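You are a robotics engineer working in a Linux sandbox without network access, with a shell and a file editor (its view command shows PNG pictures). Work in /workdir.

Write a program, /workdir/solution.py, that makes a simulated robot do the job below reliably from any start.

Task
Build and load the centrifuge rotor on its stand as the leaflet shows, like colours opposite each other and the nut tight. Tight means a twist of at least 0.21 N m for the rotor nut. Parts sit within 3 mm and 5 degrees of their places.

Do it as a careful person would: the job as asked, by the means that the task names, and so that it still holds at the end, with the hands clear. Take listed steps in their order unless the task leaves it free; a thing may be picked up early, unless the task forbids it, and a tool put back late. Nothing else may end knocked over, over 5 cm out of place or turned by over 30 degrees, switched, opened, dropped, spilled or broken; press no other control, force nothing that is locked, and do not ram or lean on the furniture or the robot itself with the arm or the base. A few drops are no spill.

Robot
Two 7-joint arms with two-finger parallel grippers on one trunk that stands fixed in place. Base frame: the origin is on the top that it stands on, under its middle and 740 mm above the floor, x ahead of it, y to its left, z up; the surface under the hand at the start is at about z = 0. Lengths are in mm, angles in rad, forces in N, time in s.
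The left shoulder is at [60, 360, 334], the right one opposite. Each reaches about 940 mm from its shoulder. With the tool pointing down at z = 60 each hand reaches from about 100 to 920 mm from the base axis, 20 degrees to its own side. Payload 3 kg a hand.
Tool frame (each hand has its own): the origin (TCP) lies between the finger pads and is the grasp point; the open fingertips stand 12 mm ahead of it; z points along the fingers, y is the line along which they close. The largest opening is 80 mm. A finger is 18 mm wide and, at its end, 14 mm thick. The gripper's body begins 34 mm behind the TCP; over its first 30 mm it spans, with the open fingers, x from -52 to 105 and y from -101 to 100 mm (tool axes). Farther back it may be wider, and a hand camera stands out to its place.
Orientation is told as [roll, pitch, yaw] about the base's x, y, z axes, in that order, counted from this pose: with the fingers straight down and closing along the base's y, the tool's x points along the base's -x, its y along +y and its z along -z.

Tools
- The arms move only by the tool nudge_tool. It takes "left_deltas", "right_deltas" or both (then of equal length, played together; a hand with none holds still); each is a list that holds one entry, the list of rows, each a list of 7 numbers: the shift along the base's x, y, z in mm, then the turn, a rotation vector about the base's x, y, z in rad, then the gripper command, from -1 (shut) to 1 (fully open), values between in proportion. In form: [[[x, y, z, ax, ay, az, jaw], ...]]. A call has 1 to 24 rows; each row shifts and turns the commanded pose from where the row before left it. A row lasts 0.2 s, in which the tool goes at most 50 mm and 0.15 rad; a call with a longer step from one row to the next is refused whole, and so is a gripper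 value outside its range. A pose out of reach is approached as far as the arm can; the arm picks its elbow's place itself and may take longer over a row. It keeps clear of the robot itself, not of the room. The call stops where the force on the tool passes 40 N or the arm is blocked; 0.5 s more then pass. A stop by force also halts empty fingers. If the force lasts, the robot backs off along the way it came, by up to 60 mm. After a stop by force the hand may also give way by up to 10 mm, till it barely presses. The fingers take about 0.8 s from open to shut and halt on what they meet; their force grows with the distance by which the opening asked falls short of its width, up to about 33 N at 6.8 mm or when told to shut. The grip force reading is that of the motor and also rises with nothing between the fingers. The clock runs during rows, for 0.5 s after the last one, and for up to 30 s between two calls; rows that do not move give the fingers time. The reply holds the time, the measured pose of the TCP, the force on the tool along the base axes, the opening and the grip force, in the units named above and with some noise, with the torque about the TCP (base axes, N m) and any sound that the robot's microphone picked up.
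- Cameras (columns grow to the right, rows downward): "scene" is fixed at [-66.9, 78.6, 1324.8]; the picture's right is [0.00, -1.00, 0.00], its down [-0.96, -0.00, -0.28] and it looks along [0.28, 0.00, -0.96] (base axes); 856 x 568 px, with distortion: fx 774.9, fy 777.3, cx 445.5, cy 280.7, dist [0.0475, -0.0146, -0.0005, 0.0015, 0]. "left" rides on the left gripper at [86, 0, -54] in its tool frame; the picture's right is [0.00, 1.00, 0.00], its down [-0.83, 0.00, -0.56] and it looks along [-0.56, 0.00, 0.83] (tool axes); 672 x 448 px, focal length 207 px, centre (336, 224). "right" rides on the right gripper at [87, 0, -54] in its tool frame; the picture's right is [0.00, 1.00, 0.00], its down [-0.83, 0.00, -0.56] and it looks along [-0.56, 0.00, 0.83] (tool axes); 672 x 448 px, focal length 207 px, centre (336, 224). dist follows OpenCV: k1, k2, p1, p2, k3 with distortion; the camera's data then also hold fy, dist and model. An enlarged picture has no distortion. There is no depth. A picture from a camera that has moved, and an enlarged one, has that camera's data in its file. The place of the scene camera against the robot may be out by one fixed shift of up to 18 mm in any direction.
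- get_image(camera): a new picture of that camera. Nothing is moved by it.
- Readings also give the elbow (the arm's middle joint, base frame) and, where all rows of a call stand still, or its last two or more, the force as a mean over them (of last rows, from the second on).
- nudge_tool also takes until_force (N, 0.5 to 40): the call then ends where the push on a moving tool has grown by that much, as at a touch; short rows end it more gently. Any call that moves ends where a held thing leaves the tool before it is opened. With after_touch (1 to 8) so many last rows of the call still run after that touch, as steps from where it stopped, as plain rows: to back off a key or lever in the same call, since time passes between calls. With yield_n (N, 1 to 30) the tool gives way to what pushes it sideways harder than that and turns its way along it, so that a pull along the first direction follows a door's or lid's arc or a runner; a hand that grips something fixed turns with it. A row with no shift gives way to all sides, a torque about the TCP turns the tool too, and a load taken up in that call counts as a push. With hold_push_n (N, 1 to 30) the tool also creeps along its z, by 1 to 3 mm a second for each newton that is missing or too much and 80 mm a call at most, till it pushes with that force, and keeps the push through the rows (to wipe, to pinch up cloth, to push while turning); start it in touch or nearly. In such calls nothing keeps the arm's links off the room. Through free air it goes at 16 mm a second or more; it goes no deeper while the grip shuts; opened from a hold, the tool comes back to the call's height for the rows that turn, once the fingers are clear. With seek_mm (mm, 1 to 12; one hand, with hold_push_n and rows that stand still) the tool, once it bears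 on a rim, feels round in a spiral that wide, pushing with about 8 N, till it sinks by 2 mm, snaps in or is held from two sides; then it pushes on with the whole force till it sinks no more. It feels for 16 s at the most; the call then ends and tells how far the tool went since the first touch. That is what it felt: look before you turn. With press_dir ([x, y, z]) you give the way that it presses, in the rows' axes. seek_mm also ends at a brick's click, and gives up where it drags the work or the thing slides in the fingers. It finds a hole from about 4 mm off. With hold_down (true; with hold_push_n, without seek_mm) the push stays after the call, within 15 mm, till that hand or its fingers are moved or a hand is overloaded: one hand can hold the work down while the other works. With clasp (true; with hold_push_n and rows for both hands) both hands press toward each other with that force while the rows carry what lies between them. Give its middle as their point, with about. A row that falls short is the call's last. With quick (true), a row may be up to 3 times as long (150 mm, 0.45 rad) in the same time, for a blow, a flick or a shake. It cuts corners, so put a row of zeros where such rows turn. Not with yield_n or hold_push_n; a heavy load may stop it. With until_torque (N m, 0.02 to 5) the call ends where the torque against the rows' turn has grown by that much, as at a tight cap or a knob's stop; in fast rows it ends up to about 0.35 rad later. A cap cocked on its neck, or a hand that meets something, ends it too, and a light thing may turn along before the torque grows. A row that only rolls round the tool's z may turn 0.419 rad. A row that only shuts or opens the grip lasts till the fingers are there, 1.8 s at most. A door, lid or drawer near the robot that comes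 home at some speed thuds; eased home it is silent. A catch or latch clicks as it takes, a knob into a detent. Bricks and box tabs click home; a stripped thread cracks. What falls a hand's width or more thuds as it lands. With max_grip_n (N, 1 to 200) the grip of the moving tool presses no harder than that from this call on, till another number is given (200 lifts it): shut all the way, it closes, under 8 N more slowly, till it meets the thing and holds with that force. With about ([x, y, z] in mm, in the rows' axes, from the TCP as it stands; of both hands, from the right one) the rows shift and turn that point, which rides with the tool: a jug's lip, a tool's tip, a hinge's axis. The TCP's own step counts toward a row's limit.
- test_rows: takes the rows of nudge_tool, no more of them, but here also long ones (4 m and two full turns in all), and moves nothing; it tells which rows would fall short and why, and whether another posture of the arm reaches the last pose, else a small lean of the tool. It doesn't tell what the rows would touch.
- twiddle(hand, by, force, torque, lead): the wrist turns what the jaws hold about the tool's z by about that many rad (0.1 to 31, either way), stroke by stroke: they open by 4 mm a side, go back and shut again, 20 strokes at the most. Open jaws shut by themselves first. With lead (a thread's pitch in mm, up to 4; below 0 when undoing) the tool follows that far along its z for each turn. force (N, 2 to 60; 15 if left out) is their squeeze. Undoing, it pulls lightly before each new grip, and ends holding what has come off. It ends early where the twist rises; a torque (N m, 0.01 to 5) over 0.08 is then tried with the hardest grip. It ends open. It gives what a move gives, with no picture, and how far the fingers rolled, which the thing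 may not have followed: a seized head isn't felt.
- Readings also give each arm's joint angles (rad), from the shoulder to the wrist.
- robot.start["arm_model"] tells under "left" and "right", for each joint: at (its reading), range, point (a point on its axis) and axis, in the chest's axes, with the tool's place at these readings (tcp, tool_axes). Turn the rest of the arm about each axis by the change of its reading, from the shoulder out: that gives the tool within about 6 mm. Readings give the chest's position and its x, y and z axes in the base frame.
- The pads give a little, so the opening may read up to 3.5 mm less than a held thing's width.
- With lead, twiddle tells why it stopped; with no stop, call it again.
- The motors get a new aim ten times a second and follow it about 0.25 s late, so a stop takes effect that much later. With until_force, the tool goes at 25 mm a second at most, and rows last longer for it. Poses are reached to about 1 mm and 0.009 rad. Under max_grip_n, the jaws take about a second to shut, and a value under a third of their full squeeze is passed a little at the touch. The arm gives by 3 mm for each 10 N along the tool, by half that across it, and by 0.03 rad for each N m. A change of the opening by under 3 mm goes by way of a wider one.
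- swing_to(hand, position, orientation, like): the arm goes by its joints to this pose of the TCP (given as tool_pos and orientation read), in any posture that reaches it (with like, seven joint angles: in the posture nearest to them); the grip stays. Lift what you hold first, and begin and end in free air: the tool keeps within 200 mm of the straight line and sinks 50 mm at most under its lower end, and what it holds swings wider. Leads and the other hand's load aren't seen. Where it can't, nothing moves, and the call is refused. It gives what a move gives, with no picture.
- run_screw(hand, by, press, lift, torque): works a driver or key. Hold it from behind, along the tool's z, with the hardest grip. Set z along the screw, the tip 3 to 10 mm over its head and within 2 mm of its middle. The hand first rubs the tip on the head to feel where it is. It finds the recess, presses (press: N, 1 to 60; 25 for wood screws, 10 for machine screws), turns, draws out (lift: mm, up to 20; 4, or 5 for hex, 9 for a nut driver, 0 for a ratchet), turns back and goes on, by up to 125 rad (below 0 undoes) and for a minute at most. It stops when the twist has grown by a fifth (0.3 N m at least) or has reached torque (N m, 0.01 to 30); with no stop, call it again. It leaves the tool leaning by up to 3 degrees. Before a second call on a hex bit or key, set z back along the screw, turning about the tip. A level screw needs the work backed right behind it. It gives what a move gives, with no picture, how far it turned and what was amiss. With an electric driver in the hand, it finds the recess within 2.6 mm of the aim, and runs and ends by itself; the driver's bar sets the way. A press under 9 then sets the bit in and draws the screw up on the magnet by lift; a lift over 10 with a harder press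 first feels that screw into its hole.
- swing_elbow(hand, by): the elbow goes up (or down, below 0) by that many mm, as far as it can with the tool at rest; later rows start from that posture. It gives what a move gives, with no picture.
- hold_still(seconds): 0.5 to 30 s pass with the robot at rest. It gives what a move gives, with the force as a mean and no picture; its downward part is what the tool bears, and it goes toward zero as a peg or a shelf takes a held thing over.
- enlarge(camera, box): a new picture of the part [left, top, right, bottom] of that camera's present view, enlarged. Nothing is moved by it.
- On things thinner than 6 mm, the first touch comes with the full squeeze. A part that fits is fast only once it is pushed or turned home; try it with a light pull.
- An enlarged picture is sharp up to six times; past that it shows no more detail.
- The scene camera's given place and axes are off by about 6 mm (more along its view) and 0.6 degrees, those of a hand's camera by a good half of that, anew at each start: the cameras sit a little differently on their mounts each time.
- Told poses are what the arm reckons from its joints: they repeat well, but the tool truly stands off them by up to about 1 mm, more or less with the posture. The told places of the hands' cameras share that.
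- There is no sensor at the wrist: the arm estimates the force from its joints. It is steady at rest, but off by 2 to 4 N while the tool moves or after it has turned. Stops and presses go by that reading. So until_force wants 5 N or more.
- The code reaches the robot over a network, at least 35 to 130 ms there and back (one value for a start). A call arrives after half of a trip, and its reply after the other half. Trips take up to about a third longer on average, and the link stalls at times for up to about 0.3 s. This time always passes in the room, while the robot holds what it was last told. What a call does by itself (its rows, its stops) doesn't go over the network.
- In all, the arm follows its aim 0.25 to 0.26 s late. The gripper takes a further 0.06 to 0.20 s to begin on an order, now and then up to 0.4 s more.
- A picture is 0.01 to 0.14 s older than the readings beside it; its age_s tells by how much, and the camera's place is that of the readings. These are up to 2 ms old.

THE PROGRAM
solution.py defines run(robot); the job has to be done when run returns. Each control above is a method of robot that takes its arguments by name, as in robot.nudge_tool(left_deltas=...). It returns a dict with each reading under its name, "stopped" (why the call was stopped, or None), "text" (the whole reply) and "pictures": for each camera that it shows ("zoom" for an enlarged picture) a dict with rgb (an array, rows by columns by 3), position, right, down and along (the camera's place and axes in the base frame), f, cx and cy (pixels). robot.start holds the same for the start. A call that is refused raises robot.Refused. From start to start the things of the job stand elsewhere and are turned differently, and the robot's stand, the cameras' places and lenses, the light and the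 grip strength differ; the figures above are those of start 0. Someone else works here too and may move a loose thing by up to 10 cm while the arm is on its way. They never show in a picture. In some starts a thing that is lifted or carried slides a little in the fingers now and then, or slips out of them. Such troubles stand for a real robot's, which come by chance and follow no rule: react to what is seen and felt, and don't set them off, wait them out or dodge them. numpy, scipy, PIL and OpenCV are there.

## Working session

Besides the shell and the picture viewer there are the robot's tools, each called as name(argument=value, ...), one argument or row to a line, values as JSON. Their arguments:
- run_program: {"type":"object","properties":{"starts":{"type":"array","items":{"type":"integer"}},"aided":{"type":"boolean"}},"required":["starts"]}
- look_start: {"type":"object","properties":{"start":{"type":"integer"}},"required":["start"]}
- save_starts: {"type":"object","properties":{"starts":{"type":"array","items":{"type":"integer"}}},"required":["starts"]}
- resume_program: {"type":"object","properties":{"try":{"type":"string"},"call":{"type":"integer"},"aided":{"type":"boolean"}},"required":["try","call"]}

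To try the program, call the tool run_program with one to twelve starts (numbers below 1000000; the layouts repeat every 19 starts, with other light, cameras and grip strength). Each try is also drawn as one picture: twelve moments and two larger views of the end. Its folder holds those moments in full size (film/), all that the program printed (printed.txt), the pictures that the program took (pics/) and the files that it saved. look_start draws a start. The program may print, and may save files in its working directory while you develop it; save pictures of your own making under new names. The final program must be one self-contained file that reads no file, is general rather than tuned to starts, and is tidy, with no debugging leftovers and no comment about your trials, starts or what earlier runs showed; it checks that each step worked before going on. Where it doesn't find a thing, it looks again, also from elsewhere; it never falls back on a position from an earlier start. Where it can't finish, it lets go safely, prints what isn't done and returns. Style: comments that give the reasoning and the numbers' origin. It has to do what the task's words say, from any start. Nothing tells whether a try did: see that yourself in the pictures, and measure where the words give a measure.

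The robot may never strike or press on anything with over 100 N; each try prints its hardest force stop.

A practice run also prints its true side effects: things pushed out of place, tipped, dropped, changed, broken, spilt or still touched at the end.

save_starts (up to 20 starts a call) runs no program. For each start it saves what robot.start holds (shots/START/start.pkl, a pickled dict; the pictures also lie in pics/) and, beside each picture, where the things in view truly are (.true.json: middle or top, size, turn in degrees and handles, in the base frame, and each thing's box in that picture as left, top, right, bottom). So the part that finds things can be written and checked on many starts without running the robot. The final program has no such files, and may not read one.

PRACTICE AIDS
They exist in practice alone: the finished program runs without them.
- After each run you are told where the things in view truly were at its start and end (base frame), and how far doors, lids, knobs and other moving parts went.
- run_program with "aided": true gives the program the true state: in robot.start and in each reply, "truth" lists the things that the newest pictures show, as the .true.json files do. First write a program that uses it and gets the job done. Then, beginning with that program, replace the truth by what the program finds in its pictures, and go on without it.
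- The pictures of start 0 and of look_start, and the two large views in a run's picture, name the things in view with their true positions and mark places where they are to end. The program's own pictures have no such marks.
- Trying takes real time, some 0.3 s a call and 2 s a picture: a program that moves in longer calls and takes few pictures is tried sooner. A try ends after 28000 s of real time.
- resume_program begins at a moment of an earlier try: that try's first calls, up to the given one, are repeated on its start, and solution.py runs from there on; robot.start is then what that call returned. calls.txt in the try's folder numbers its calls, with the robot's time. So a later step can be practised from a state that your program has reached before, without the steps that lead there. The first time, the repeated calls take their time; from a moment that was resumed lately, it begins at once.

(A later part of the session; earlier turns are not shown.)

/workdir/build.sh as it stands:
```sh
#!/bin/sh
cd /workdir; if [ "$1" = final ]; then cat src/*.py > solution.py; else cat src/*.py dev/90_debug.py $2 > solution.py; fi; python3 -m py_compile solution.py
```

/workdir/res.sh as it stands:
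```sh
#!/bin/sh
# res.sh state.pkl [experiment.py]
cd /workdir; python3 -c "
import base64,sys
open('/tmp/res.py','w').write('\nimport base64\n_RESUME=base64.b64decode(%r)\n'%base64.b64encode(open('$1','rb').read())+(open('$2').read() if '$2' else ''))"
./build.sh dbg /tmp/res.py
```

```bash
cd /workdir && ls && wc -l src/* dev/* && cat build.sh res.sh && cat src/10_head.py src/20_shapes.py
```

```text
__pycache__
build.sh
data
dev
log.txt
mont.py
pics
res.sh
runs
shots
solution.py
src
start0
v
      69 src/10_head.py
     187 src/20_shapes.py
     178 src/30_vision.py
      72 src/40_bench.py
     162 src/45_survey.py
     243 src/50_arm.py
     155 src/60_plan.py
     366 src/70_job.py
      64 dev/70_job_collect.py
     109 dev/90_debug.py
       0 dev/__pycache__
      28 dev/col.py
      16 dev/col2.py
   10242 dev/geo.pkl
      32 dev/geo1.py
      53 dev/geo2.py
      20 dev/geo3.py
      17 dev/geo4.py
      15 dev/geo5.py
       8 dev/geo6.py
      11 dev/geo7.py
    1582 dev/hand.pkl
      25 dev/k1.py
      58 dev/kin.py
      12 dev/load.py
      18 dev/log.pkl
       1 dev/mountL0.npy
       9 dev/n1.py
    2434 dev/pole.pkl
      21 dev/replay.py
      12 dev/shapes.py
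      18 dev/sumr.py
      10 dev/t_dbg.py
       9 dev/t_mask.py
      20 dev/t_spot.py
      14 dev/top.py
      36 dev/tune.py
     172 dev/vis.py
      39 dev/x.py
   16537 totalwc: dev/__pycache__: Is a directory
```

```bash
cd /workdir && cat src/30_vision.py src/40_bench.py
```

```text
# ------------------------------------------------------------------------------------------------
# Vision: fitting a part's outline to a picture
# ------------------------------------------------------------------------------------------------

def sample(image, pixels):
    """The image's values at (column, row) places, channels last; 0 outside it."""
    flat = pixels.reshape(-1, 2).astype(np.float32)
    padded = np.concatenate([flat, np.zeros((-len(flat) % 1024 or 1024, 2), np.float32)]).reshape(-1, 1024, 2)
    values = cv2.remap(image, np.clip(padded, -9, 9999), None, cv2.INTER_LINEAR)
    values = values.reshape(len(padded) * 1024, -1)
    return values[:len(flat)].reshape(*pixels.shape[:-1], values.shape[1])


class View:
    """A picture with its camera, set right by the camera's error on its mount (shift, turn)."""

    def __init__(self, picture, mount=np.zeros(6)):
        axes = np.column_stack([picture["right"], picture["down"], picture["along"]])
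        self.told = np.array(picture["position"], float), Rotation.from_matrix(axes).as_matrix()
        self.rgb, self.f = picture["rgb"], picture["f"]
        self.centre = np.array([picture["cx"], picture["cy"]]) - 0.5  # told from the pixel's corner
        self.size = np.array(self.rgb.shape[1::-1])
        self.clear = np.pad(np.ones(self.size[::-1] - 6, np.uint8), 3)  # pixels that can be used
        self.fields = {}
        self.remount(mount)

    def remount(self, mount):
        position, axes = self.told
        self.eye, self.axes = position + axes @ mount[:3], axes @ turn(mount[3:])

    def project(self, points):
        seen = (points - self.eye) @ self.axes
        return self.centre + self.f * seen[..., :2] / np.maximum(seen[..., 2:], 1e-3)

    def scale(self, points):
        """Pixels to the mm at these points."""
        return self.f / np.maximum((points - self.eye) @ self.axes[:, 2], 1e-3)

    def shows(self, pixels):
        return sample(self.clear, pixels)[..., 0] > 0

    def across(self, points, tangents):
        """Pixels of edge points, and the edges' normals there."""
        pixels = self.project(points)
        return pixels, unit(self.project(points + 0.1 * tangents) - pixels)[..., ::-1] * [-1, 1]

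    def tone(self):
        """Log brightness, so that an edge counts alike in light and shade; the 25 tames noise in black."""
        return cv2.GaussianBlur(np.log(self.rgb.astype(np.float32) + 25), (0, 0), 1.0)

    def ridges(self):
        """Thin edges as (cos, sin) of twice their normal's angle, weighed by how they stand out of the grain."""
        dx, dy = cv2.Sobel(self.tone, cv2.CV_32F, 1, 0) / 8, cv2.Sobel(self.tone, cv2.CV_32F, 0, 1) / 8
        xx, xy, yy = (dx * dx).sum(-1), (dx * dy).sum(-1), (dy * dy).sum(-1)
        double, strength = np.arctan2(2 * xy, xx - yy), np.sqrt(xx + yy)
        normal = np.stack([np.cos(double / 2), np.sin(double / 2)], -1)
        grid = np.indices(strength.shape)[::-1].transpose(1, 2, 0)
        crest = ((strength >= sample(strength, grid + normal)[..., 0])
                 & (strength > sample(strength, grid - normal)[..., 0]))
        grain = max(np.median(strength), 0.002)
        weight = crest * np.clip((strength - 2 * grain) / (strength + grain), 0, 1)
        return np.stack([weight * np.cos(double), weight * np.sin(double)], -1).astype(np.float32)

    def agreement(self, points, tangents, blur):
        """For each edge point: about 1 on an edge that runs its way, 0 on none, below 0 on one across."""
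        if blur not in self.fields:  # scaled so that a line peaks at 1
            self.fields[blur] = cv2.GaussianBlur(self.ridges * self.clear[..., None], (0, 0), blur) * np.float32(2.5 * blur)
        pixels, normal = self.across(points, tangents)
        found, (nx, ny) = sample(self.fields[blur], pixels), np.moveaxis(normal, -1, 0)
        return np.clip(found[..., 0] * (nx * nx - ny * ny) + found[..., 1] * 2 * nx * ny, -1, 1)

    def snap(self, pixels, normal, reach):
        """The nearest strong edge within about `reach` px along each normal, and its strength."""
        offsets = np.arange(-int(2 * reach) - 3, int(2 * reach) + 4) * 0.5
        line = pixels[:, None] + normal[:, None] * offsets[:, None]
        aside = normal[:, None, ::-1] * [-1.5, 1.5]
        tone = sum(sample(self.tone, line + k * aside) for k in (-1, 0, 1)) / 3
        slope = length(tone[:, 2:] - tone[:, :-2])
        before, here, after, offsets = slope[:, :-2], slope[:, 1:-1], slope[:, 2:], offsets[2:-2]
        merit = np.where((here > before) & (here >= after), np.sqrt(here) * np.exp(-0.7 * (offsets / reach) ** 2), 0)
        best = np.arange(len(pixels)), merit.argmax(1)
        bend = np.minimum(before[best] - 2 * here[best] + after[best], -1e-9)
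        found = merit[best] > 0
        shift = np.where(found, offsets[best[1]] + 0.25 * (before[best] - after[best]) / bend, 0)
        return pixels + normal * shift[:, None], np.where(found, here[best], 0)


def shifts(*vectors):
    """Freedoms of a fit, each as the largest twist (shift, turn) to be expected: these shift."""
    return [np.concatenate([v, np.zeros(3)]) for v in vectors]


def turns(*vectors):
    """Freedoms of a fit that turn about its pivot."""
    return [np.concatenate([np.zeros(3), v]) for v in vectors]


class Marks:
    """Points of a part's outline paired with the edges next to them in one view."""

    def __init__(self, view, part, outline, reach):
        points, tangents = outline
        pixels, self.normal = view.across(part.at(points), tangents @ part.axes.T)
        self.edge, strength = view.snap(pixels, self.normal, reach)
        self.view, self.points, self.soft = view, points, reach / 3
        self.weight = np.clip(strength / 0.05, 0, 1) * view.shows(pixels)  # a slope of 5 % a pixel counts fully

    def misses(self, part, soft=None):
        """Pixels between outline and edges, flattened (Cauchy) so that wrong pairs hardly pull."""
        soft = soft or self.soft
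        miss = ((self.view.project(part.at(self.points)) - self.edge) * self.normal).sum(-1)
        return self.weight * np.sign(miss) * soft * np.sqrt(np.log1p((miss / soft) ** 2))


def search(part, views, freedoms, others, pivot):
    """The pose within the freedoms whose outline agrees best with the views, and how well.

    Rounds of random tries close in on it, while the edges are blurred less and less.
    """
    rng, freedoms, drawn = np.random.default_rng(0), np.array(freedoms), []
    for view in views:
        points, tangents = part.outline(view, others)
        every = len(points) * len(views) // 400 + 1
        if len(points) >= 25:
            drawn.append((view, part.at(points[::every]) - pivot, tangents[::every] @ part.axes.T))
    if not drawn:
        return part, 0.0
    # How many pixels each freedom spans tells how many tries it takes, and how fine they can be.
    spans = np.mean([[length(view.project(pivot + arms + f[:3] + np.cross(f[3:], arms)) - view.project(pivot + arms)).mean()
                      for f in freedoms] for view, arms, _ in drawn], 0) + 1e-3
    volume = np.prod(2 * np.maximum(spans, 2))
    tries = rng.uniform(-1, 1, (int(np.clip(volume, 100, 2500)), len(spans)))
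    tries[0] = 0
    blur = max(2.0, round(1.2 * (volume / len(tries)) ** (1 / len(spans))))
    while True:
        twists = tries @ freedoms
        rotation = np.swapaxes(turn(twists[:, 3:]), 1, 2)
        score = np.hstack([view.agreement(pivot + twists[:, None, :3] + arms @ rotation, tangents @ rotation, blur)
                           for view, arms, tangents in drawn]).mean(1)
        leaders = tries[np.argsort(-score)[:3 * 2 ** min(len(spans) - 1, 3)]]
        if blur <= 1.5:
            return part.moved(leaders[0] @ freedoms, pivot), float(score.max())
        tries = np.repeat(leaders, 24, 0)
        tries += rng.normal(0, 1, tries.shape) * np.minimum(0.7 * blur / spans, 0.3)
        tries, blur = np.clip(np.vstack([leaders, tries]), -1.1, 1.1), max(1.5, blur * 0.65)


def settle(part, view, freedoms, others, pivot, reaches=(4, 3, 2, 2)):
    """Pull the outline onto the nearest edges. A light spring holds what the picture leaves open."""
    outline, amounts, freedoms = part.outline(view, others), np.zeros(len(freedoms)), np.array(freedoms)
    if len(outline[0]) < 10:
        return part
    for reach in reaches:
        marks = Marks(view, part.moved(amounts @ freedoms, pivot), outline, reach)
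        amounts = least_squares(lambda a: np.concatenate([marks.misses(part.moved(a @ freedoms, pivot)), 2 * a]),
                                amounts, max_nfev=8).x
    return part.moved(amounts @ freedoms, pivot)


def likeness(part, view, others=()):
    """How well the picture bears out the part at this pose: 1 if every edge is there, about 0 by chance."""
    points, tangents = part.outline(view, others)
    if len(points) < 10:
        return 0.0
    return float(view.agreement(part.at(points), tangents @ part.axes.T, 1.5).mean()) / part.kind.crisp


def fit(part, view, freedoms, others=(), pivot=None, fine=()):
    """The part as the view shows it, and their likeness. Freedoms in `fine` are too small to need a search."""
    pivot = part.top if pivot is None else pivot
    found, _ = search(part, [view], freedoms, others, pivot)
    pivot = found.at((pivot - part.position) @ part.axes)
    found = settle(found, view, [*freedoms, *fine], others, pivot)
    return found, likeness(found, view, others)


# ------------------------------------------------------------------------------------------------
# The bench: what stands where
# ------------------------------------------------------------------------------------------------

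def outside(excess):
    """Signed distance from a box or cylinder, given how far a point is past each of its bounds."""
    return length(np.maximum(excess, 0)) + np.minimum(excess.max(-1), 0)


class Bench:
    """All that an arm must keep clear of, besides the other arm."""

    def __init__(self, start):
        self.stand, self.loose, self.fitted = None, [], []
        # The camera pole on the trunk with its foot and clamp, measured in hand camera pictures,
        # and the scene camera. Cylinders are (middle, axis, radius, half length).
        self.posts = [(np.array([0, 0, 42.0]), UP, 53, 42), (np.array([-18, 0, 700.0]), UP, 20, 620),
                      (np.array(start["pictures"]["scene"]["position"]), UP, 90, 90)]
        self.clamp = (np.array([-26, 0, 96.0]), np.eye(3), np.array([95, 28, 12]))  # (middle, axes, half sizes)
        # Till the survey is done: the kit is under 160 mm high, the leaflet behind it under 270,
        # and a wall may stand 200 mm from the left shoulder.
        self.boxes = [(np.array([350, 0, 0.0]), np.eye(3), np.array([200, 900, 160])),
                      (np.array([700, 0, 0.0]), np.eye(3), np.array([120, 900, 270]))]
        self.walls = np.array([900.0, start["arm_model"]["left"]["point"][0][1] + 200])
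        self.rack, self.clutter = [], None

    def of(self, kind):
        return [part for part in self.loose if part.kind is kind]

    def has_room(self, part):
        """Whether a part can be there at all: its axis must not run through something else."""
        axis = part.at(np.outer([0.2, 0.6, 1], part.kind.height * UP))
        return self.gap(axis, np.zeros(3), table=False) > 0.7 * part.kind.radius or part.kind is TUBE

    def place_rack(self):
        """The tubes' stand, 88 by 48 by 65 mm, is where two tubes are 48 mm apart."""
        feet = [tube.position * (1, 1, 0) for tube in self.of(TUBE)]
        if len(feet) == 2 and abs(length(feet[0] - feet[1]) - 48) < 12:
            self.rack = [(np.mean(feet, 0), turn(bearing(feet[0] - feet[1]) * UP), np.array([45, 25, 66]))]

    def screens(self, part):
        """All that may hide something of a part."""
        things = [self.stand, *self.fitted, *self.loose]
        return ([thing for thing in things if thing.kind is not part.kind or length(thing.top - part.top) > 12]
                + [Part(screen(Block(-half, half)), middle, axes) for middle, axes, half in self.rack])

    def gap(self, centres, radii, without=(), table=True):
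        """Least distance between the balls along the last axis of `centres` and the things here."""
        posts, boxes = list(self.posts), [self.clamp, *self.boxes, *self.rack]
        for part in [*self.loose, *self.fitted] + ([self.stand] if self.stand else []):
            if part not in without:
                posts += [(part.at((x, y, (z0 + z1) / 2)), part.axes[:, 2], r, (z1 - z0) / 2)
                          for x, y, r, z0, z1 in part.kind.hull]
        if self.stand:
            boxes.append((self.stand.position, self.stand.axes, np.array([70, 70, 12])))
        distance = (self.walls - centres[..., :2]).min(-1)
        if table:
            distance = np.minimum(distance, centres[..., 2])
        low, high = centres.reshape(-1, 3).min(0), centres.reshape(-1, 3).max(0)
        for middle, axis, radius, half in posts:
            if length(middle - np.clip(middle, low, high)) < radius + half + radii.max() + 50:
                offset = centres - middle
                along = offset @ axis
                aside = np.sqrt(np.maximum((offset ** 2).sum(-1) - along ** 2, 0))
                distance = np.minimum(distance, outside(np.stack([aside - radius, np.abs(along) - half], -1)))
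        for middle, axes, half in boxes:
            distance = np.minimum(distance, outside(np.abs((centres - middle) @ axes) - half))
        if self.clutter is not None:
            distance = np.minimum(distance, self.clutter(centres))
        return (distance - radii).min(-1)
```

```bash
cd /workdir && cat build.sh res.sh; cat src/10_head.py src/20_shapes.py
```

```text
#!/bin/sh
cd /workdir; if [ "$1" = final ]; then cat src/*.py > solution.py; else cat src/*.py dev/90_debug.py $2 > solution.py; fi; python3 -m py_compile solution.py
#!/bin/sh
# res.sh state.pkl [experiment.py]
cd /workdir; python3 -c "
import base64,sys
open('/tmp/res.py','w').write('\nimport base64\n_RESUME=base64.b64decode(%r)\n'%base64.b64encode(open('$1','rb').read())+(open('$2').read() if '$2' else ''))"
./build.sh dbg /tmp/res.py
"""Build and load the centrifuge rotor in the leaflet's order.

The leaflet: yoke on the spindle's square, washer, nut, four buckets, two red adapters opposite
each other, two green adapters, and the two capped tubes in the red adapters.

The hand cameras survey the bench and are calibrated on the rotor stand. Every part is then found
by fitting its drawn outline to enlarged pictures: before it is gripped, in the fingers above its
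seat, and again once it is let go. Lengths are in mm, angles in rad, forces in N, all in the base
frame unless a comment says otherwise.
"""
import functools
import itertools

import cv2
import numpy as np
from scipy import ndimage
from scipy.optimize import least_squares
from scipy.spatial.transform import Rotation

X, Y, UP = np.eye(3)


class Setback(Exception):
    """A step went wrong in a way that a new look and another try may mend."""


def turn(vector):
    """Rotation matrix of a rotation vector (or of a stack of them)."""
    vector = np.asarray(vector, float)
    return Rotation.from_rotvec(vector.reshape(-1, 3)).as_matrix().reshape(*vector.shape, 3)


def turn_between(old, new):
    """Rotation vector that takes the axes `old` to the axes `new`."""
    change = new @ np.swapaxes(old, -1, -2)
    return Rotation.from_matrix(change.reshape(-1, 3, 3)).as_rotvec().reshape(change.shape[:-1])


def apply(matrix, vector):
    return (matrix @ vector[..., None])[..., 0]


def length(v):
    return np.linalg.norm(v, axis=-1)


def unit(v):
    return v / np.maximum(length(v), 1e-9)[..., None]


def bearing(v):
    return np.arctan2(v[..., 1], v[..., 0])


def wrap(angle, period=2 * np.pi):
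    return (angle + period / 2) % period - period / 2


def lean(axis):
    """Angle between a direction and straight up."""
    return np.arccos(np.clip(axis[..., 2], -1, 1))


def tool_axes(yaw, pitch=0.0):
    """Axes of a tool that points down, pitched about its closing line and then turned by yaw."""
    yaw, pitch = np.asarray(yaw, float)[..., None], np.asarray(pitch, float)[..., None]
    return turn(yaw * UP) @ turn(pitch * Y) @ np.diag([-1.0, 1.0, -1.0])


# ------------------------------------------------------------------------------------------------
# Shapes: what the parts look like from a given eye, and how much room they take
# ------------------------------------------------------------------------------------------------

def segment(a, b, pitch):
    """Points and tangents along a straight edge."""
    a, b = np.array(a, float), np.array(b, float)
    count = max(2, int(length(b - a) / pitch))
    return a + np.outer((np.arange(count) + 0.5) / count, b - a), np.tile(unit(b - a), (count, 1))


def rod(a, b, radius, spacing):
    """Balls (x, y, z, radius) strung from a to b."""
    a, b = np.array(a, float), np.array(b, float)
    centres = np.linspace(a, b, int(np.ceil(length(b - a) / spacing)) + 1)
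    return np.column_stack([centres, np.full(len(centres), radius)])


class Lathe:
    """A turned solid. profile runs (radius, z) up the outside; `drawn` numbers the corners that show as circles."""
    hollow = False

    def __init__(self, profile, drawn, at=(0, 0)):
        self.profile, self.drawn, self.at = np.array(profile, float), drawn, np.array([*at, 0.0])
        # The section as a bitmap of 1/8 mm cells, shaved by 1/4 mm so that no face hides its own edge.
        self.low = self.profile[:, 1].min() - 1
        cells = np.round((self.profile - [0, self.low]) * 8).astype(np.int32)
        section = cv2.fillPoly(np.zeros(cells.max(0)[::-1] + 8, np.uint8), [cells], 1)
        self.section = cv2.erode(section, np.ones((5, 5), np.uint8)) > 0

    def holds(self, points):
        p = points - self.at
        column = np.minimum((np.hypot(p[..., 0], p[..., 1]) * 8).astype(int), self.section.shape[1] - 1)
        row = np.clip(((p[..., 2] - self.low) * 8).astype(int), 0, self.section.shape[0] - 1)
        return self.section[row, column]

    def edges(self, eye, pitch):
        for radius, z in self.profile[list(self.drawn)]:
            angle = np.linspace(0, 2 * np.pi, max(32, int(2 * np.pi * radius / pitch)), endpoint=False)
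            out = np.column_stack([np.cos(angle), np.sin(angle), 0 * angle])
            yield self.at + radius * out + z * UP, np.cross(UP, out)
        # A rising stretch of the profile shows the two lines where the sight grazes it.
        eye = eye - self.at
        for (r0, z0), (r1, z1) in zip(self.profile, self.profile[1:]):
            if z1 - z0 > 4:
                cosine = (r0 + (r1 - r0) * (eye[2] - z0) / (z1 - z0)) / length(eye[:2])
                for angle in bearing(eye) + np.arccos(cosine) * np.array([1, -1]) if abs(cosine) < 1 else ():
                    out = np.array([np.cos(angle), np.sin(angle), 0])
                    yield segment(self.at + r0 * out + z0 * UP, self.at + r1 * out + z1 * UP, pitch)


class Block:
    """A box, or with `hollow` a square hole. Its top edges are drawn, with `sides` the upright ones too."""

    def __init__(self, low, high, hollow=False, sides=False):
        self.low, self.high, self.hollow, self.sides = np.array(low, float), np.array(high, float), hollow, sides

    def holds(self, points):
        shave = -0.25 if self.hollow else 0.25
        return np.all((points > self.low + shave) & (points < self.high - shave), -1)

    def edges(self, eye, pitch):
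        (x0, y0, z0), (x1, y1, z1) = self.low, self.high
        corners = [(x0, y0), (x1, y0), (x1, y1), (x0, y1)]
        for a, b in zip(corners, corners[1:] + corners[:1]):
            yield segment((*a, z1), (*b, z1), pitch)
            if self.sides:
                yield segment((*a, z0), (*b, z0), pitch)
                yield segment((*a, z0), (*a, z1), pitch)


class Kind:
    """A kind of part, drawn upright with its foot at the origin.

    radius is that of the round at its top, where it is gripped, and hold the TCP's height in that
    grip. hull lists cylinders (x, y, radius, z0, z1) that cover it. levels are the heights at which
    the survey looks for its colour, and rest is how far over the bench its foot is while loose.
    A square one fits in four turns only. crisp is the share of its outline that is as drawn.
    """

    def __init__(self, name, colour, solids, height, radius, hold=None, hull=None, levels=None,
                 rest=0, square=False, reach=None, crisp=1.0):
        self.name, self.colour, self.solids = name, colour, solids
        self.height, self.radius, self.hold = height, radius, hold
        self.hull, self.levels = hull or [(0, 0, radius, 0, height)], levels or [height]
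        self.rest, self.square, self.reach, self.crisp = rest, square, reach or radius, crisp


def cup(name, colour, height, radius, shank, foot, bore):
    """Buckets and adapters: a shank with a chamfered foot under a flange 12 mm high."""
    profile = [(0, 0), (shank - foot, 0), (shank, foot), (shank, height - 11.7), (radius, height - 11.7),
               (radius, height), (bore + 1.5, height), (bore, height - 1.5), (bore, 2), (0, 2)]
    return Kind(name, colour, [Lathe(profile, (2, 4, 5, 7))], height, radius, height + 2,
                [(0, 0, shank, 0, height), (0, 0, radius, height - 12, height)], [6, height / 2, height])


# All sizes are measured in enlarged pictures of the kit from several sides. Each hold leaves the
# fingertips just above the face that the part comes to rest on.
RINGS = 63 * np.array([X, Y, -X, -Y])
STAND = Kind("stand", "teal",
             [Block((-70, -70, 0), (70, 70, 12)), Block((-7, -7, 100), (7, 7, 119), sides=True),
              Lathe([(0, 11), (22, 11), (22, 23), (14, 30), (14, 100), (0, 100)], (2, 4)),
              Lathe([(0, 119), (4, 119), (4, 144.5), (3, 146), (0, 146)], (3,))], 146, 4, None,
             [(0, 0, 22, 0, 30), (0, 0, 14, 0, 100), (0, 0, 10, 0, 122), (0, 0, 4, 0, 146)], [11],
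             square=True, reach=100)
YOKE = Kind("yoke", "grey",
            [Block((-41, -11, 0), (41, 11, 10)), Block((-11, -41, 0), (11, 41, 10)),
             Lathe([(0, 0), (18.8, 0), (18.8, 28), (0, 28)], (2,))]
            + [Lathe([(18.5, 0), (25, 0), (25, 10), (20, 10), (18.5, 8.5)], (2, 4), ring[:2]) for ring in RINGS]
            + [Block((-7.15, -7.15, 0), (7.15, 7.15, 28), hollow=True)], 28, 19, 25,
            [(0, 0, 19, 0, 28)] + [(*(share * ring[:2]), r, 0, 10) for ring in RINGS for share, r in ((0.5, 14), (1, 25))],
            [10], square=True, reach=88)
WASHER = Kind("washer", "gold", [Lathe([(4.5, 0), (16.83, 0), (16.83, 8), (4.5, 8)], (1, 2, 3))], 8, 17, 13.5)
NUT = Kind("nut", "black", [Lathe([(4.3, 0), (11, 0), (11, 4.7), (14.8, 4.7), (14.8, 16), (4.3, 16)], (3, 4, 5))],
           16, 15, 16, crisp=0.65)  # the knurl's flutes aren't drawn
BUCKET = cup("bucket", "black", 85, 22.35, 17.4, 4.2, 14.45)
RED = cup("red adapter", "red", 46, 17.4, 14, 1.8, 9.1)
GREEN = cup("green adapter", "green", 46, 17.4, 14, 1.8, 6.1)
TUBE = Kind("tube", "purple",
            [Lathe([(0, 0), (2.5, 0), (8.3, 22), (8.3, 108.5), (10.85, 108.5), (10.85, 119.5), (0, 119.5)], (4, 5))],
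            120, 11, 116, [(0, 0, 8.5, 0, 120), (0, 0, 11, 108, 120)], [115],
            rest=4, crisp=0.8)  # the clear body hardly shows


def screen(*blocks):
    """A kind of thing that matters only in what it hides."""
    return Kind("screen", None, blocks, 0, 0)


class Part:
    """A thing of some kind at a pose; position is the middle of its foot."""

    def __init__(self, kind, position, axes=np.eye(3)):
        self.kind, self.position, self.axes = kind, np.array(position, float), np.array(axes, float)

    def at(self, points):
        return self.position + np.asarray(points, float) @ self.axes.T

    @property
    def top(self):
        return self.at(self.kind.height * UP)

    @property
    def yaw(self):
        return bearing(self.axes[:, 0])

    def moved(self, twist, pivot):
        rotation = turn(twist[3:])
        return Part(self.kind, pivot + rotation @ (self.position - pivot) + twist[:3], rotation @ self.axes)

    def holds(self, points):
        p = (points - self.position) @ self.axes
        inside = np.zeros(p.shape[:-1], bool)
        for solid in self.kind.solids:
            inside = inside & ~solid.holds(p) if solid.hollow else inside | solid.holds(p)
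        return inside

    def corners(self):
        """Points round the part, to frame a picture of it."""
        reach = self.kind.reach
        return self.at([(reach * np.cos(a), reach * np.sin(a), 0) for a in np.arange(8) * np.pi / 4]
                       + [(self.kind.radius * np.cos(a), self.kind.radius * np.sin(a), self.kind.height)
                          for a in np.arange(8) * np.pi / 4])

    def balls(self):
        """Balls that cover the part, near enough for a check of the way."""
        strings = [rod(self.at((x, y, min(z0 + r / 2, z1))), self.at((x, y, max(z1 - r / 2, z0))), r, r)
                   if z1 - z0 > r else
                   np.vstack([rod(self.at((x + dx, y + dy, (z0 + z1) / 2)), self.at((x - dx, y - dy, (z0 + z1) / 2)),
                                  (z1 - z0) / 2 + 1, r) for dx, dy in (r - 4) * np.array([(1, 0), (0, 1), (.7, .7), (.7, -.7)])])
                   for x, y, r, z0, z1 in self.kind.hull]
        return np.vstack(strings)

    def outline(self, view, others=(), pitch=1.5):
        """Points and tangents, in the part's own axes, of the edges that show in a view."""
        eye = (view.eye - self.position) @ self.axes
        edges = [edge for solid in self.kind.solids for edge in solid.edges(eye, pitch)]
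        points, tangents = (np.vstack(column) for column in zip(*edges))
        world = self.at(points)
        steps = np.concatenate([np.arange(0.4, 6, 0.8), np.arange(6, 180, 2.5)])
        sight = world[:, None] + unit(view.eye - world)[:, None] * steps[:, None]
        shown = view.shows(view.project(world))
        for part in (self, *others):
            shown[shown] = ~part.holds(sight[shown]).any(1)
        return points[shown], tangents[shown]
```

```bash
cd /workdir && cat src/45_survey.py src/50_arm.py
```

```text
# ------------------------------------------------------------------------------------------------
# Survey: finding things in wide pictures of the hand cameras
# ------------------------------------------------------------------------------------------------

CELL = 3.0  # about what a pixel of a wide picture covers at the far side of the bench


def grid(low, high):
    """Points on the bench top, CELL apart."""
    return np.stack(np.meshgrid(*(np.arange(a, b, CELL) for a, b in zip(low, high)), [0.0], indexing="ij"), -1)[:, :, 0]


def patch(reach):
    """A square grid with a point at its very middle."""
    reach = CELL * np.ceil(reach / CELL)
    return grid((-reach, -reach), (reach + 1, reach + 1))


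GROUND = grid((-80, -780), (800, 780))  # all that the two hands can reach

# Colours as ranges of log(red / green), log(blue / green) and log brightness, each less that of
# the blue-grey mat, which takes out a camera's cast and exposure. Neutral grey is (0.13, -0.12).
COLOURS = {
    "mat": [((-0.1, 0.08), (-0.08, 0.1), (-1.0, 1.0))],
    "grey": [((0.06, 0.25), (-0.25, 0.0), (-0.6, 2.0))],
    "black": [((0.065, 0.25), (-0.25, 0.1), (-3.0, -0.3)), ((-0.1, 0.25), (-0.25, 0.15), (-3.0, -0.85))],
    "teal": [((-0.6, -0.1), (-0.2, 0.1), (-2.0, 1.0))],
    "gold": [((0.1, 0.65), (-2.0, -0.35), (-2.0, 1.5))],
    "red": [((0.45, 3.0), (-0.3, 0.2), (-3.0, 1.0))],
    "green": [((-2.0, -0.12), (-3.0, -0.45), (-3.0, 1.0))],
    "purple": [((0.3, 1.0), (0.3, 1.0), (-2.0, 1.0))],
}


class Overview(View):
    """A wide picture, with the robot's own parts masked and the rest sorted by colour."""

    def __init__(self, picture, mount, robot_balls):
        super().__init__(picture, mount)
        self.clear[280:] = 0  # the camera's own fingers begin at this row
        sphere = unit(np.array(list(itertools.product((-1, -0.3, 0.3, 1), repeat=3))))
        for ball in robot_balls:
            if (ball[:3] - self.eye) @ self.axes[:, 2] > ball[3]:
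                rim = np.clip(self.project(ball[:3] + ball[3] * sphere), -5000, 5000)
                cv2.fillConvexPoly(self.clear, cv2.convexHull(rim.astype(np.int32)), 0)
        tone = np.log(cv2.GaussianBlur(self.rgb.astype(np.float32), (0, 0), 0.8) + 10)
        hue = np.dstack([tone[..., 0] - tone[..., 1], tone[..., 2] - tone[..., 1], tone.mean(-1)])
        # The mat is the bluest thing that covers much of the picture.
        seen = hue[self.clear > 0][::7]
        self.hue = hue - np.median(seen[np.abs(seen[:, 1] - np.percentile(seen[:, 1], 88)) < 0.04], 0)

    def coloured(self, colour):
        """Two channels: where the colour is seen, and where anything is."""
        inside = np.any([np.all((self.hue > low) & (self.hue < high), -1)
                         for low, high in map(np.transpose, COLOURS[colour])], 0)
        return np.dstack([inside * self.clear, self.clear]).astype(np.float32)


def votes(views, colour, points):
    """For a grid of points: how many views show the colour there, and how many see them at all."""
    return np.moveaxis(sum(sample(view.coloured(colour), view.project(points)) for view in views), -1, 0)


def contrast(shown, seen, inside, border):
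    """At each cell: the colour's share inside a template, less its share in the template's border."""
    kernels = [(mask / mask.sum()).astype(np.float32) for mask in (inside, border)]
    shares = [cv2.filter2D(shown, -1, k) / (cv2.filter2D(seen, -1, k) + 0.2) for k in kernels]
    return shares[0] - shares[1]


def peaks(scores, ground, least, apart, most):
    """The best places in a stack of maps, `apart` from each other, as (score, map's number, point)."""
    best, found = scores.max(0), []
    while len(found) < most and best.max() > least:
        cell = np.unravel_index(best.argmax(), best.shape)
        found.append((best[cell], scores[:, cell[0], cell[1]].argmax(), ground[cell]))
        best[length(ground - ground[cell]) < apart] = -1
    return found


def spot(kind, views, ground=GROUND):
    """Upright parts of a kind, as (merit, Part), the best first. A true one's merit is about 1.

    Colour proposes: at each height the part's section should have it, and a border round that not.
    The likeness of the outline, drawn into every view, is the other half of the merit.
    """
    yaws = np.arange(0, np.pi / 2, 0.13) if kind.square else [0.0]
    scores = np.zeros((len(yaws), *ground.shape[:2]))
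    for z in kind.levels:
        shown, seen = votes(views, kind.colour, ground + (kind.rest + z) * UP)
        for score, yaw in zip(scores, yaws):
            section = Part(kind, np.zeros(3), turn(yaw * UP)).holds(patch(kind.reach + 12) + (z - 2) * UP)
            section = section if kind.square else ndimage.binary_fill_holes(section)
            border = ndimage.binary_dilation(section, iterations=3) & ~ndimage.binary_dilation(section)
            score += contrast(shown, seen, section, border) / len(kind.levels)
    found, freedoms = [], shifts(9 * X, 9 * Y) + (turns(0.1 * UP) if kind.square else [])
    for score, number, point in peaks(scores, ground, 0.15, 30, 16):
        part = Part(kind, point + kind.rest * UP, turn(yaws[number] * UP))
        part, like = search(part, views, freedoms, (), part.top)
        found.append((score + like, part))
    return sorted(found, key=lambda pair: -pair[0])


def leaflets(views, left_wall):
    """Boxes for the leaflets: sheets 420 by 297 mm that lean back by 27 degrees, found by their foot."""
    shown, seen = votes(views, "grey", GROUND) * (GROUND[..., 1] < left_wall - 10)  # the wall is grey too
    yaws, scores = np.linspace(-0.2, 0.2, 17), []
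    for yaw in yaws:
        depth, aside, _ = np.moveaxis(patch(240) @ turn(yaw * UP), -1, 0)
        sheet = (depth > 0) & (depth < 15) & (np.abs(aside) < 210)
        scores.append(contrast(shown, seen, sheet, (np.abs(depth) < 15) & (np.abs(aside) < 235) & ~sheet))
    boxes = []
    for _, number, foot in peaks(np.array(scores), GROUND, 0.6, 420, 2):
        axes = turn(yaws[number] * UP) @ turn(np.radians(27) * Y)
        boxes.append((foot + axes @ [70, 0, 150], axes, np.array([70, 220, 150])))
    return boxes


def walls(views):
    """The x of the wall behind and the y of the one on the left: where the mat ends."""
    shown, seen = votes(views, "mat", GROUND)
    mat = ndimage.binary_opening(shown > 0.6 * seen + 0.3, iterations=3)
    return GROUND[mat][:, :2].max(0)


def clutter(views, bench):
    """Distances from the things that the bench doesn't list (cartons, another kit), on a 3D grid.

    From the ground up, a place is taken as filled till the mat shows through it. The tallest
    carton has 75 mm. Scraps under 2 cm are shadows, or corners that no view sees into.
    """
    heights = np.arange(0, 200, 15.0)
    filled = np.zeros((*GROUND.shape[:2], len(heights)), bool)
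    taken = (GROUND[..., 0] > 150) & (bench.gap(GROUND[..., None, :] + 10 * UP, np.zeros(1), table=False) > 20)
    for level, z in enumerate(heights[heights < 80]):
        shown, seen = votes(views, "mat", GROUND + z * UP)
        filled[..., level] = taken = ndimage.binary_opening(taken & (shown < 0.25 * seen), iterations=3)
    distance = ndimage.distance_transform_edt(~filled, sampling=(CELL, CELL, 15)) - 8  # levels are 15 apart
    return lambda points: ndimage.map_coordinates(
        distance, np.moveaxis((points - GROUND[0, 0]) / (CELL, CELL, 15), -1, 0), order=1, mode="nearest")


def survey(views, bench, wanted):
    """Fill the bench in from wide pictures. wanted tells how many parts of each kind are loose, big kinds first."""
    bench.loose, bench.clutter, bench.walls = [], None, walls(views)
    bench.boxes = leaflets(views, bench.walls[1])
    for kind, count in wanted.items():
        for merit, part in spot(kind, views) if count else ():
            if merit > 0.55 and len(bench.of(kind)) < count and bench.has_room(part):
                bench.loose.append(part)
    bench.place_rack()
    bench.clutter = clutter(views, bench)


def strangers(view, bench, middle):
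    """Loose parts that a view shows near a point, where the bench lists none."""
    ground = grid(middle[:2] - 170, middle[:2] + 170)
    return [part for kind in {part.kind for part in bench.loose} for merit, part in spot(kind, [view], ground)
            if merit > 0.9 and bench.has_room(part) and view.shows(view.project(part.corners())).mean() > 0.7
            and all(length(part.position - known.position) > 15 for known in bench.of(kind))]

# ------------------------------------------------------------------------------------------------
# Arms: kinematics, shape and motion
# ------------------------------------------------------------------------------------------------

FINGERTIP = 12.0  # the fingertips stand this far ahead of the TCP


def finger_balls(opening):
    """The fingers in the tool frame: 18 wide, 14 thick at the tip and thicker toward the root."""
    y = opening / 2
    return np.vstack([rod((x, s * (y + 7), 5), (x, s * (y + 7), -5), 7, 10) for s in (1, -1) for x in (3, -3)]
                     + [rod((0, s * (y + 12), -18), (0, s * (y + 17), -30), 10, 14) for s in (1, -1)])


# The gripper in the tool frame, from its stated extent and a side picture: body, the box on its
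# back, camera with its stalk, and wrist flange.
GRIPPER = np.vstack(
    [rod((s * x, -88, z), (s * x, 88, z), r, 18) for s in (1, -1) for x, z, r in
     ((9, -48, 14), (16, -68, 16), (16, -86, 16))]
    + [rod((-42, y, -50), (-42, y, -72), 11, 11) for y in (7, -7)]
    + [rod((86, 0, -54), (86, 0, -54), 22, 1), rod((65, 0, -68), (32, 0, -87), 10, 15),
       rod((0, -62, -118), (0, 62, -118), 32, 32), rod((0, 0, -130), (0, 0, -170), 46, 20)])


def carried(balls, position, axes):
    """Centres of balls that ride on a pose (or on a stack of poses)."""
    return position[..., None, :] + balls[:, :3] @ np.swapaxes(axes, -1, -2)


class Chain:
    """One arm's kinematics, from robot.start, and its links as balls. Postures may be stacked."""

    def __init__(self, start, name):
        model, chest = start["arm_model"][name], np.array(start["chest position"])
        self.side = 1 if name == "left" else -1
        self.at, self.range = np.array(model["at"]), np.array(model["range"])
        self.axis, self.point = unit(np.array(model["axis"])), np.array(model["point"]) + chest
        self.tcp = np.array(model["tcp"]) + chest
        self.tool = Rotation.from_matrix(np.array(model["tool_axes"]).T).as_matrix()
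        self.shoulder = self.point[0]

        # Link sizes are read off the pictures. The arms mirror each other, so the housings that
        # stand out along joints 2, 4 and 6 change sides.
        shoulder, upper, elbow, wrist = self.point[1:5]
        out2, out4, out6 = -self.side * self.axis[[1, 3, 5]]
        upper = shoulder + 170 * unit(upper - shoulder)
        back = self.axis[4] * np.sign(self.axis[4] @ (elbow - wrist))
        foot = shoulder - 274 * UP

        def tool(*point):
            return self.tcp + self.tool @ point

        rods = [(0, foot - 85 * X, foot, 72), (0, foot, shoulder - 180 * UP, 62),
                (1, shoulder - 170 * UP, shoulder - 68 * out2, 60), (2, shoulder + 68 * out2, upper, 60),
                (3, upper, elbow + 50 * out4, 60), (4, elbow - 52 * out4, wrist + 270 * back, 60),
                (5, wrist + 270 * back, wrist + 215 * back, 55),
                (5, wrist + 200 * back + 60 * out6, wrist + 60 * back + 90 * out6, 36),
                (5, wrist + 85 * out6, wrist + 30 * out6, 47), (6, wrist - 10 * out6, tool(0, 0, -207), 48),
                (6, tool(0, 0, -245), tool(0, 0, -170), 46), (7, tool(0, 0, -160), tool(0, 0, -125), 46),
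                (7, tool(0, -74, -66), tool(0, 74, -66), 34), (7, tool(0, -62, -112), tool(0, 62, -112), 32),
                (7, tool(87, 0, -54), tool(30, 0, -85), 20), (7, tool(-30, 0, -60), tool(-30, 0, -60), 24),
                (7, tool(0, -52, -12), tool(0, 52, -12), 18)]
        strings = [rod(a, b, r, 0.75 * r) for _, a, b, r in rods]
        self.link = np.concatenate([[link] * len(s) for (link, *_), s in zip(rods, strings)])
        self.centre, self.radius = np.vstack(strings)[:, :3], np.vstack(strings)[:, 3]

    def frames(self, q):
        """Rotation and shift of links 0 to 7 against where they were at the start."""
        q = np.asarray(q, float)
        rotations = [np.broadcast_to(np.eye(3), (*q.shape[:-1], 3, 3))]
        shifts = [np.zeros((*q.shape[:-1], 3))]
        for i in range(7):
            cross, angle = np.cross(np.eye(3), self.axis[i]), (q[..., i] - self.at[i])[..., None, None]
            joint = np.eye(3) + np.sin(angle) * cross + (1 - np.cos(angle)) * (cross @ cross)
            shifts.append(shifts[-1] + apply(rotations[-1], self.point[i] - joint @ self.point[i]))
            rotations.append(rotations[-1] @ joint)
        return np.stack(rotations, -3), np.stack(shifts, -2)

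    def pose(self, q):
        rotation, shift = self.frames(q)
        return rotation[..., 7, :, :] @ self.tcp + shift[..., 7, :], rotation[..., 7, :, :] @ self.tool

    def balls(self, q):
        rotation, shift = self.frames(q)
        return apply(rotation[..., self.link, :, :], self.centre) + shift[..., self.link, :]

    def solve(self, position, axes, seed, rounds=40):
        """The posture for a pose, by least joint motion from seed, which is how nudge_tool moves too."""
        q, lever = np.array(seed, float), 300.0  # a radian counts as much as 300 mm
        for _ in range(rounds):
            rotation, shift = self.frames(q)
            tcp = rotation[..., 7, :, :] @ self.tcp + shift[..., 7, :]
            miss = np.concatenate(
                [position - tcp, lever * turn_between(rotation[..., 7, :, :] @ self.tool, axes)], -1)
            size = length(miss)
            if size.max() < 0.05:
                break
            axis = apply(rotation[..., :7, :, :], self.axis)
            point = apply(rotation[..., :7, :, :], self.point) + shift[..., :7, :]
            jacobian = np.concatenate([np.cross(axis, tcp[..., None, :] - point), lever * axis], -1)
            step = miss * np.minimum(1, 80 / np.maximum(size, 1e-9))[..., None]
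            damped = np.swapaxes(jacobian, -1, -2) @ jacobian + 25 * np.eye(6)
            q += (jacobian @ np.linalg.solve(damped, step[..., None]))[..., 0]
        return q, size < 0.5

    def slack(self, q):
        """Distance to the nearest joint stop. An elbow straighter than 0.7 rad counts as at its stop."""
        stops = np.minimum(q - self.range[:, 0], self.range[:, 1] - q).min(-1)
        return np.minimum(stops, q[..., 3] - 0.7)

    def plain(self, position, axes):
        """A seed for the plain posture: elbow up, and the arm in the upright plane through the tool."""
        way = bearing(position - self.shoulder)
        roll = wrap(self.side * (bearing(-axes[..., 0]) - way) - self.range[6].mean()) + self.range[6].mean()
        seed = np.zeros((*roll.shape, 7)) + [0, 0, 0, 2.3, 0, 0.85, 0]
        seed[..., 0], seed[..., 6] = -self.side * way, roll
        return seed

    def parked(self, work):
        """Upper arm upright and the hand high ahead; the shoulder shows its slim side to `work`."""
        way = work - self.shoulder
        twist = -self.side * bearing(way) if length(way[:2]) < 350 else 0.0
        return np.array([twist, 0, -twist, 1.35, 0, np.pi - 1.35, 0])


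def gap(a, a_radius, b, b_radius):
    """Least distance between two sets of balls."""
    square = (a ** 2).sum(-1)[..., :, None] + (b ** 2).sum(-1)[..., None, :] - 2 * a @ np.swapaxes(b, -1, -2)
    return (np.sqrt(np.maximum(square, 0)) - a_radius[:, None] - b_radius).min((-1, -2))


class Hand:
    """One arm with its gripper and camera. Its attributes follow the newest readings."""

    def __init__(self, robot, name):
        self.robot, self.name, self.chain = robot, name, Chain(robot.start, name)
        self.mount = np.zeros(6)  # the camera's error on its mount, in its own axes
        self.other = None         # the other Hand
        self.held = None          # the Part in the fingers, posed in the tool frame
        self.read(robot.start)
        self.opening = min(self.width, 80.0)  # the opening asked for
        self.lens = robot.start["pictures"][name]
        eye, axes = View(self.lens).told
        self.camera = (eye - self.position) @ self.axes, self.axes.T @ axes

    def read(self, reply):
        self.position = np.array(reply[self.name + "_tool_pos"], float)
        self.axes = Rotation.from_euler("xyz", reply[self.name + "_orientation"]).as_matrix() @ tool_axes(0)
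        self.q = np.array(reply[self.name + "_joint angles"], float)
        self.force = np.array(reply[self.name + "_ft_force"], float)
        self.moment = np.array(reply[self.name + "_moment"], float)
        self.width = reply[self.name + "_gripper_width"]
        return reply

    def rows(self, rows, **options):
        rows = [[*map(float, row), float(self.opening / 40 - 1)] for row in rows]
        return self.read(self.robot.nudge_tool(**{self.name + "_deltas": [rows]}, **options))

    def rest(self):
        """Let the arm settle, so that the readings hold for a picture taken next."""
        return self.rows(np.zeros((1, 6)))

    def jaws(self, opening, **options):
        self.opening = float(np.clip(opening, 0, 80))
        return self.rows(np.zeros((1, 6)), **options)

    def glide(self, position, axes=None, step=20.0, **options):
        """Move in a straight line and let the arm settle. Returns why it was stopped, if it was."""
        change = np.concatenate([position - self.position,
                                 np.zeros(3) if axes is None else turn_between(self.axes, axes)])
        count = max(1, int(np.ceil(length(change[:3]) / step)), int(np.ceil(length(change[3:]) / 0.1)))
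        rows = [change / count] * count + [np.zeros(6)]
        for first in range(0, len(rows), 24):
            stopped = self.rows(rows[first:first + 24], **options)["stopped"]
            if stopped:
                return stopped
        return None

    def move(self, position, axes=None, step=20.0):
        """A glide through free air, which has to arrive."""
        stopped = self.glide(position, axes, step)
        if stopped or length(self.position - position) > 4:
            raise Setback(f"the {self.name} hand did not arrive ({stopped or 'out of reach'})")

    def swing(self, goal, depth=0):
        """Go straight in joint space. What swing_to refuses as one piece is tried in halves."""
        position, axes = self.chain.pose(goal)
        angles = Rotation.from_matrix(axes @ tool_axes(0).T).as_euler("xyz")
        try:
            reply = self.read(self.robot.swing_to(hand=self.name, position=position.tolist(),
                                                  orientation=angles.tolist(), like=goal.tolist()))
        except self.robot.Refused as refusal:
            if depth == 2:
                raise Setback(f"the {self.name} arm refuses a posture ({refusal})") from None
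            self.swing((self.q + goal) / 2, depth + 1)
            return self.swing(goal, depth + 1)
        if reply["stopped"] or length(self.position - position) > 8:
            raise Setback(f"the {self.name} arm was stopped on its way ({reply['stopped']})")

    def placed(self, picture):
        """The picture with its camera's place reckoned from the tool's.

        The told place is off by some 1.5 mm along the base's axes, which is no error of the mount.
        """
        return dict(picture, position=self.position + self.axes @ self.camera[0])

    def wide(self):
        arms = [np.column_stack([hand.chain.balls(hand.q), hand.chain.radius]) for hand in (self, self.other)]
        return Overview(self.placed(self.robot.get_image(camera=self.name)["pictures"][self.name]), self.mount,
                        np.vstack([arms[0][self.chain.link <= 5], arms[1]]))

    def fingers(self):
        """The fingers as a thing that hides edges, with 1 mm to spare all round."""
        y = self.width / 2 - 1
        return Part(screen(Block((-10, y, -34), (10, y + 18, 13)), Block((-10, -y - 18, -34), (10, -y, 13))),
                    self.position, self.axes)

    def load(self):
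        """The held part where it is now."""
        return Part(self.held.kind, self.position + self.axes @ self.held.position, self.axes @ self.held.axes)

    def take(self, part):
        """Note a part, posed in the base frame, as the one in the fingers."""
        self.held = Part(part.kind, (part.position - self.position) @ self.axes, self.axes.T @ part.axes)

    def pose_for(self, position, axes):
        """The tool's pose (or poses) that put the held part at this one."""
        tool = axes @ self.held.axes.T
        return position - tool @ self.held.position, tool

    def zoom(self, points, margin):
        """An enlarged picture of these points and `margin` mm around them."""
        right, down, along = (self.axes @ self.camera[1]).T
        whole = View(self.placed(dict(self.lens, right=right, down=down, along=along)), self.mount)
        points = np.reshape(points, (-1, 3))
        pixels, pad = whole.project(points), margin * whole.scale(points)[:, None]
        low, high = (pixels - pad).min(0), (pixels + pad).max(0)
        half = whole.size / 2 * np.clip(((high - low) / whole.size).max(), 1 / 6, 0.95)  # sharp up to 6 times
        middle = np.clip((low + high) / 2, half, whole.size - half)
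        box = [int(v) for v in (*(middle - half), *(middle + half))]
        return View(self.placed(self.robot.enlarge(camera=self.name, box=box)["pictures"]["zoom"]), self.mount)
```

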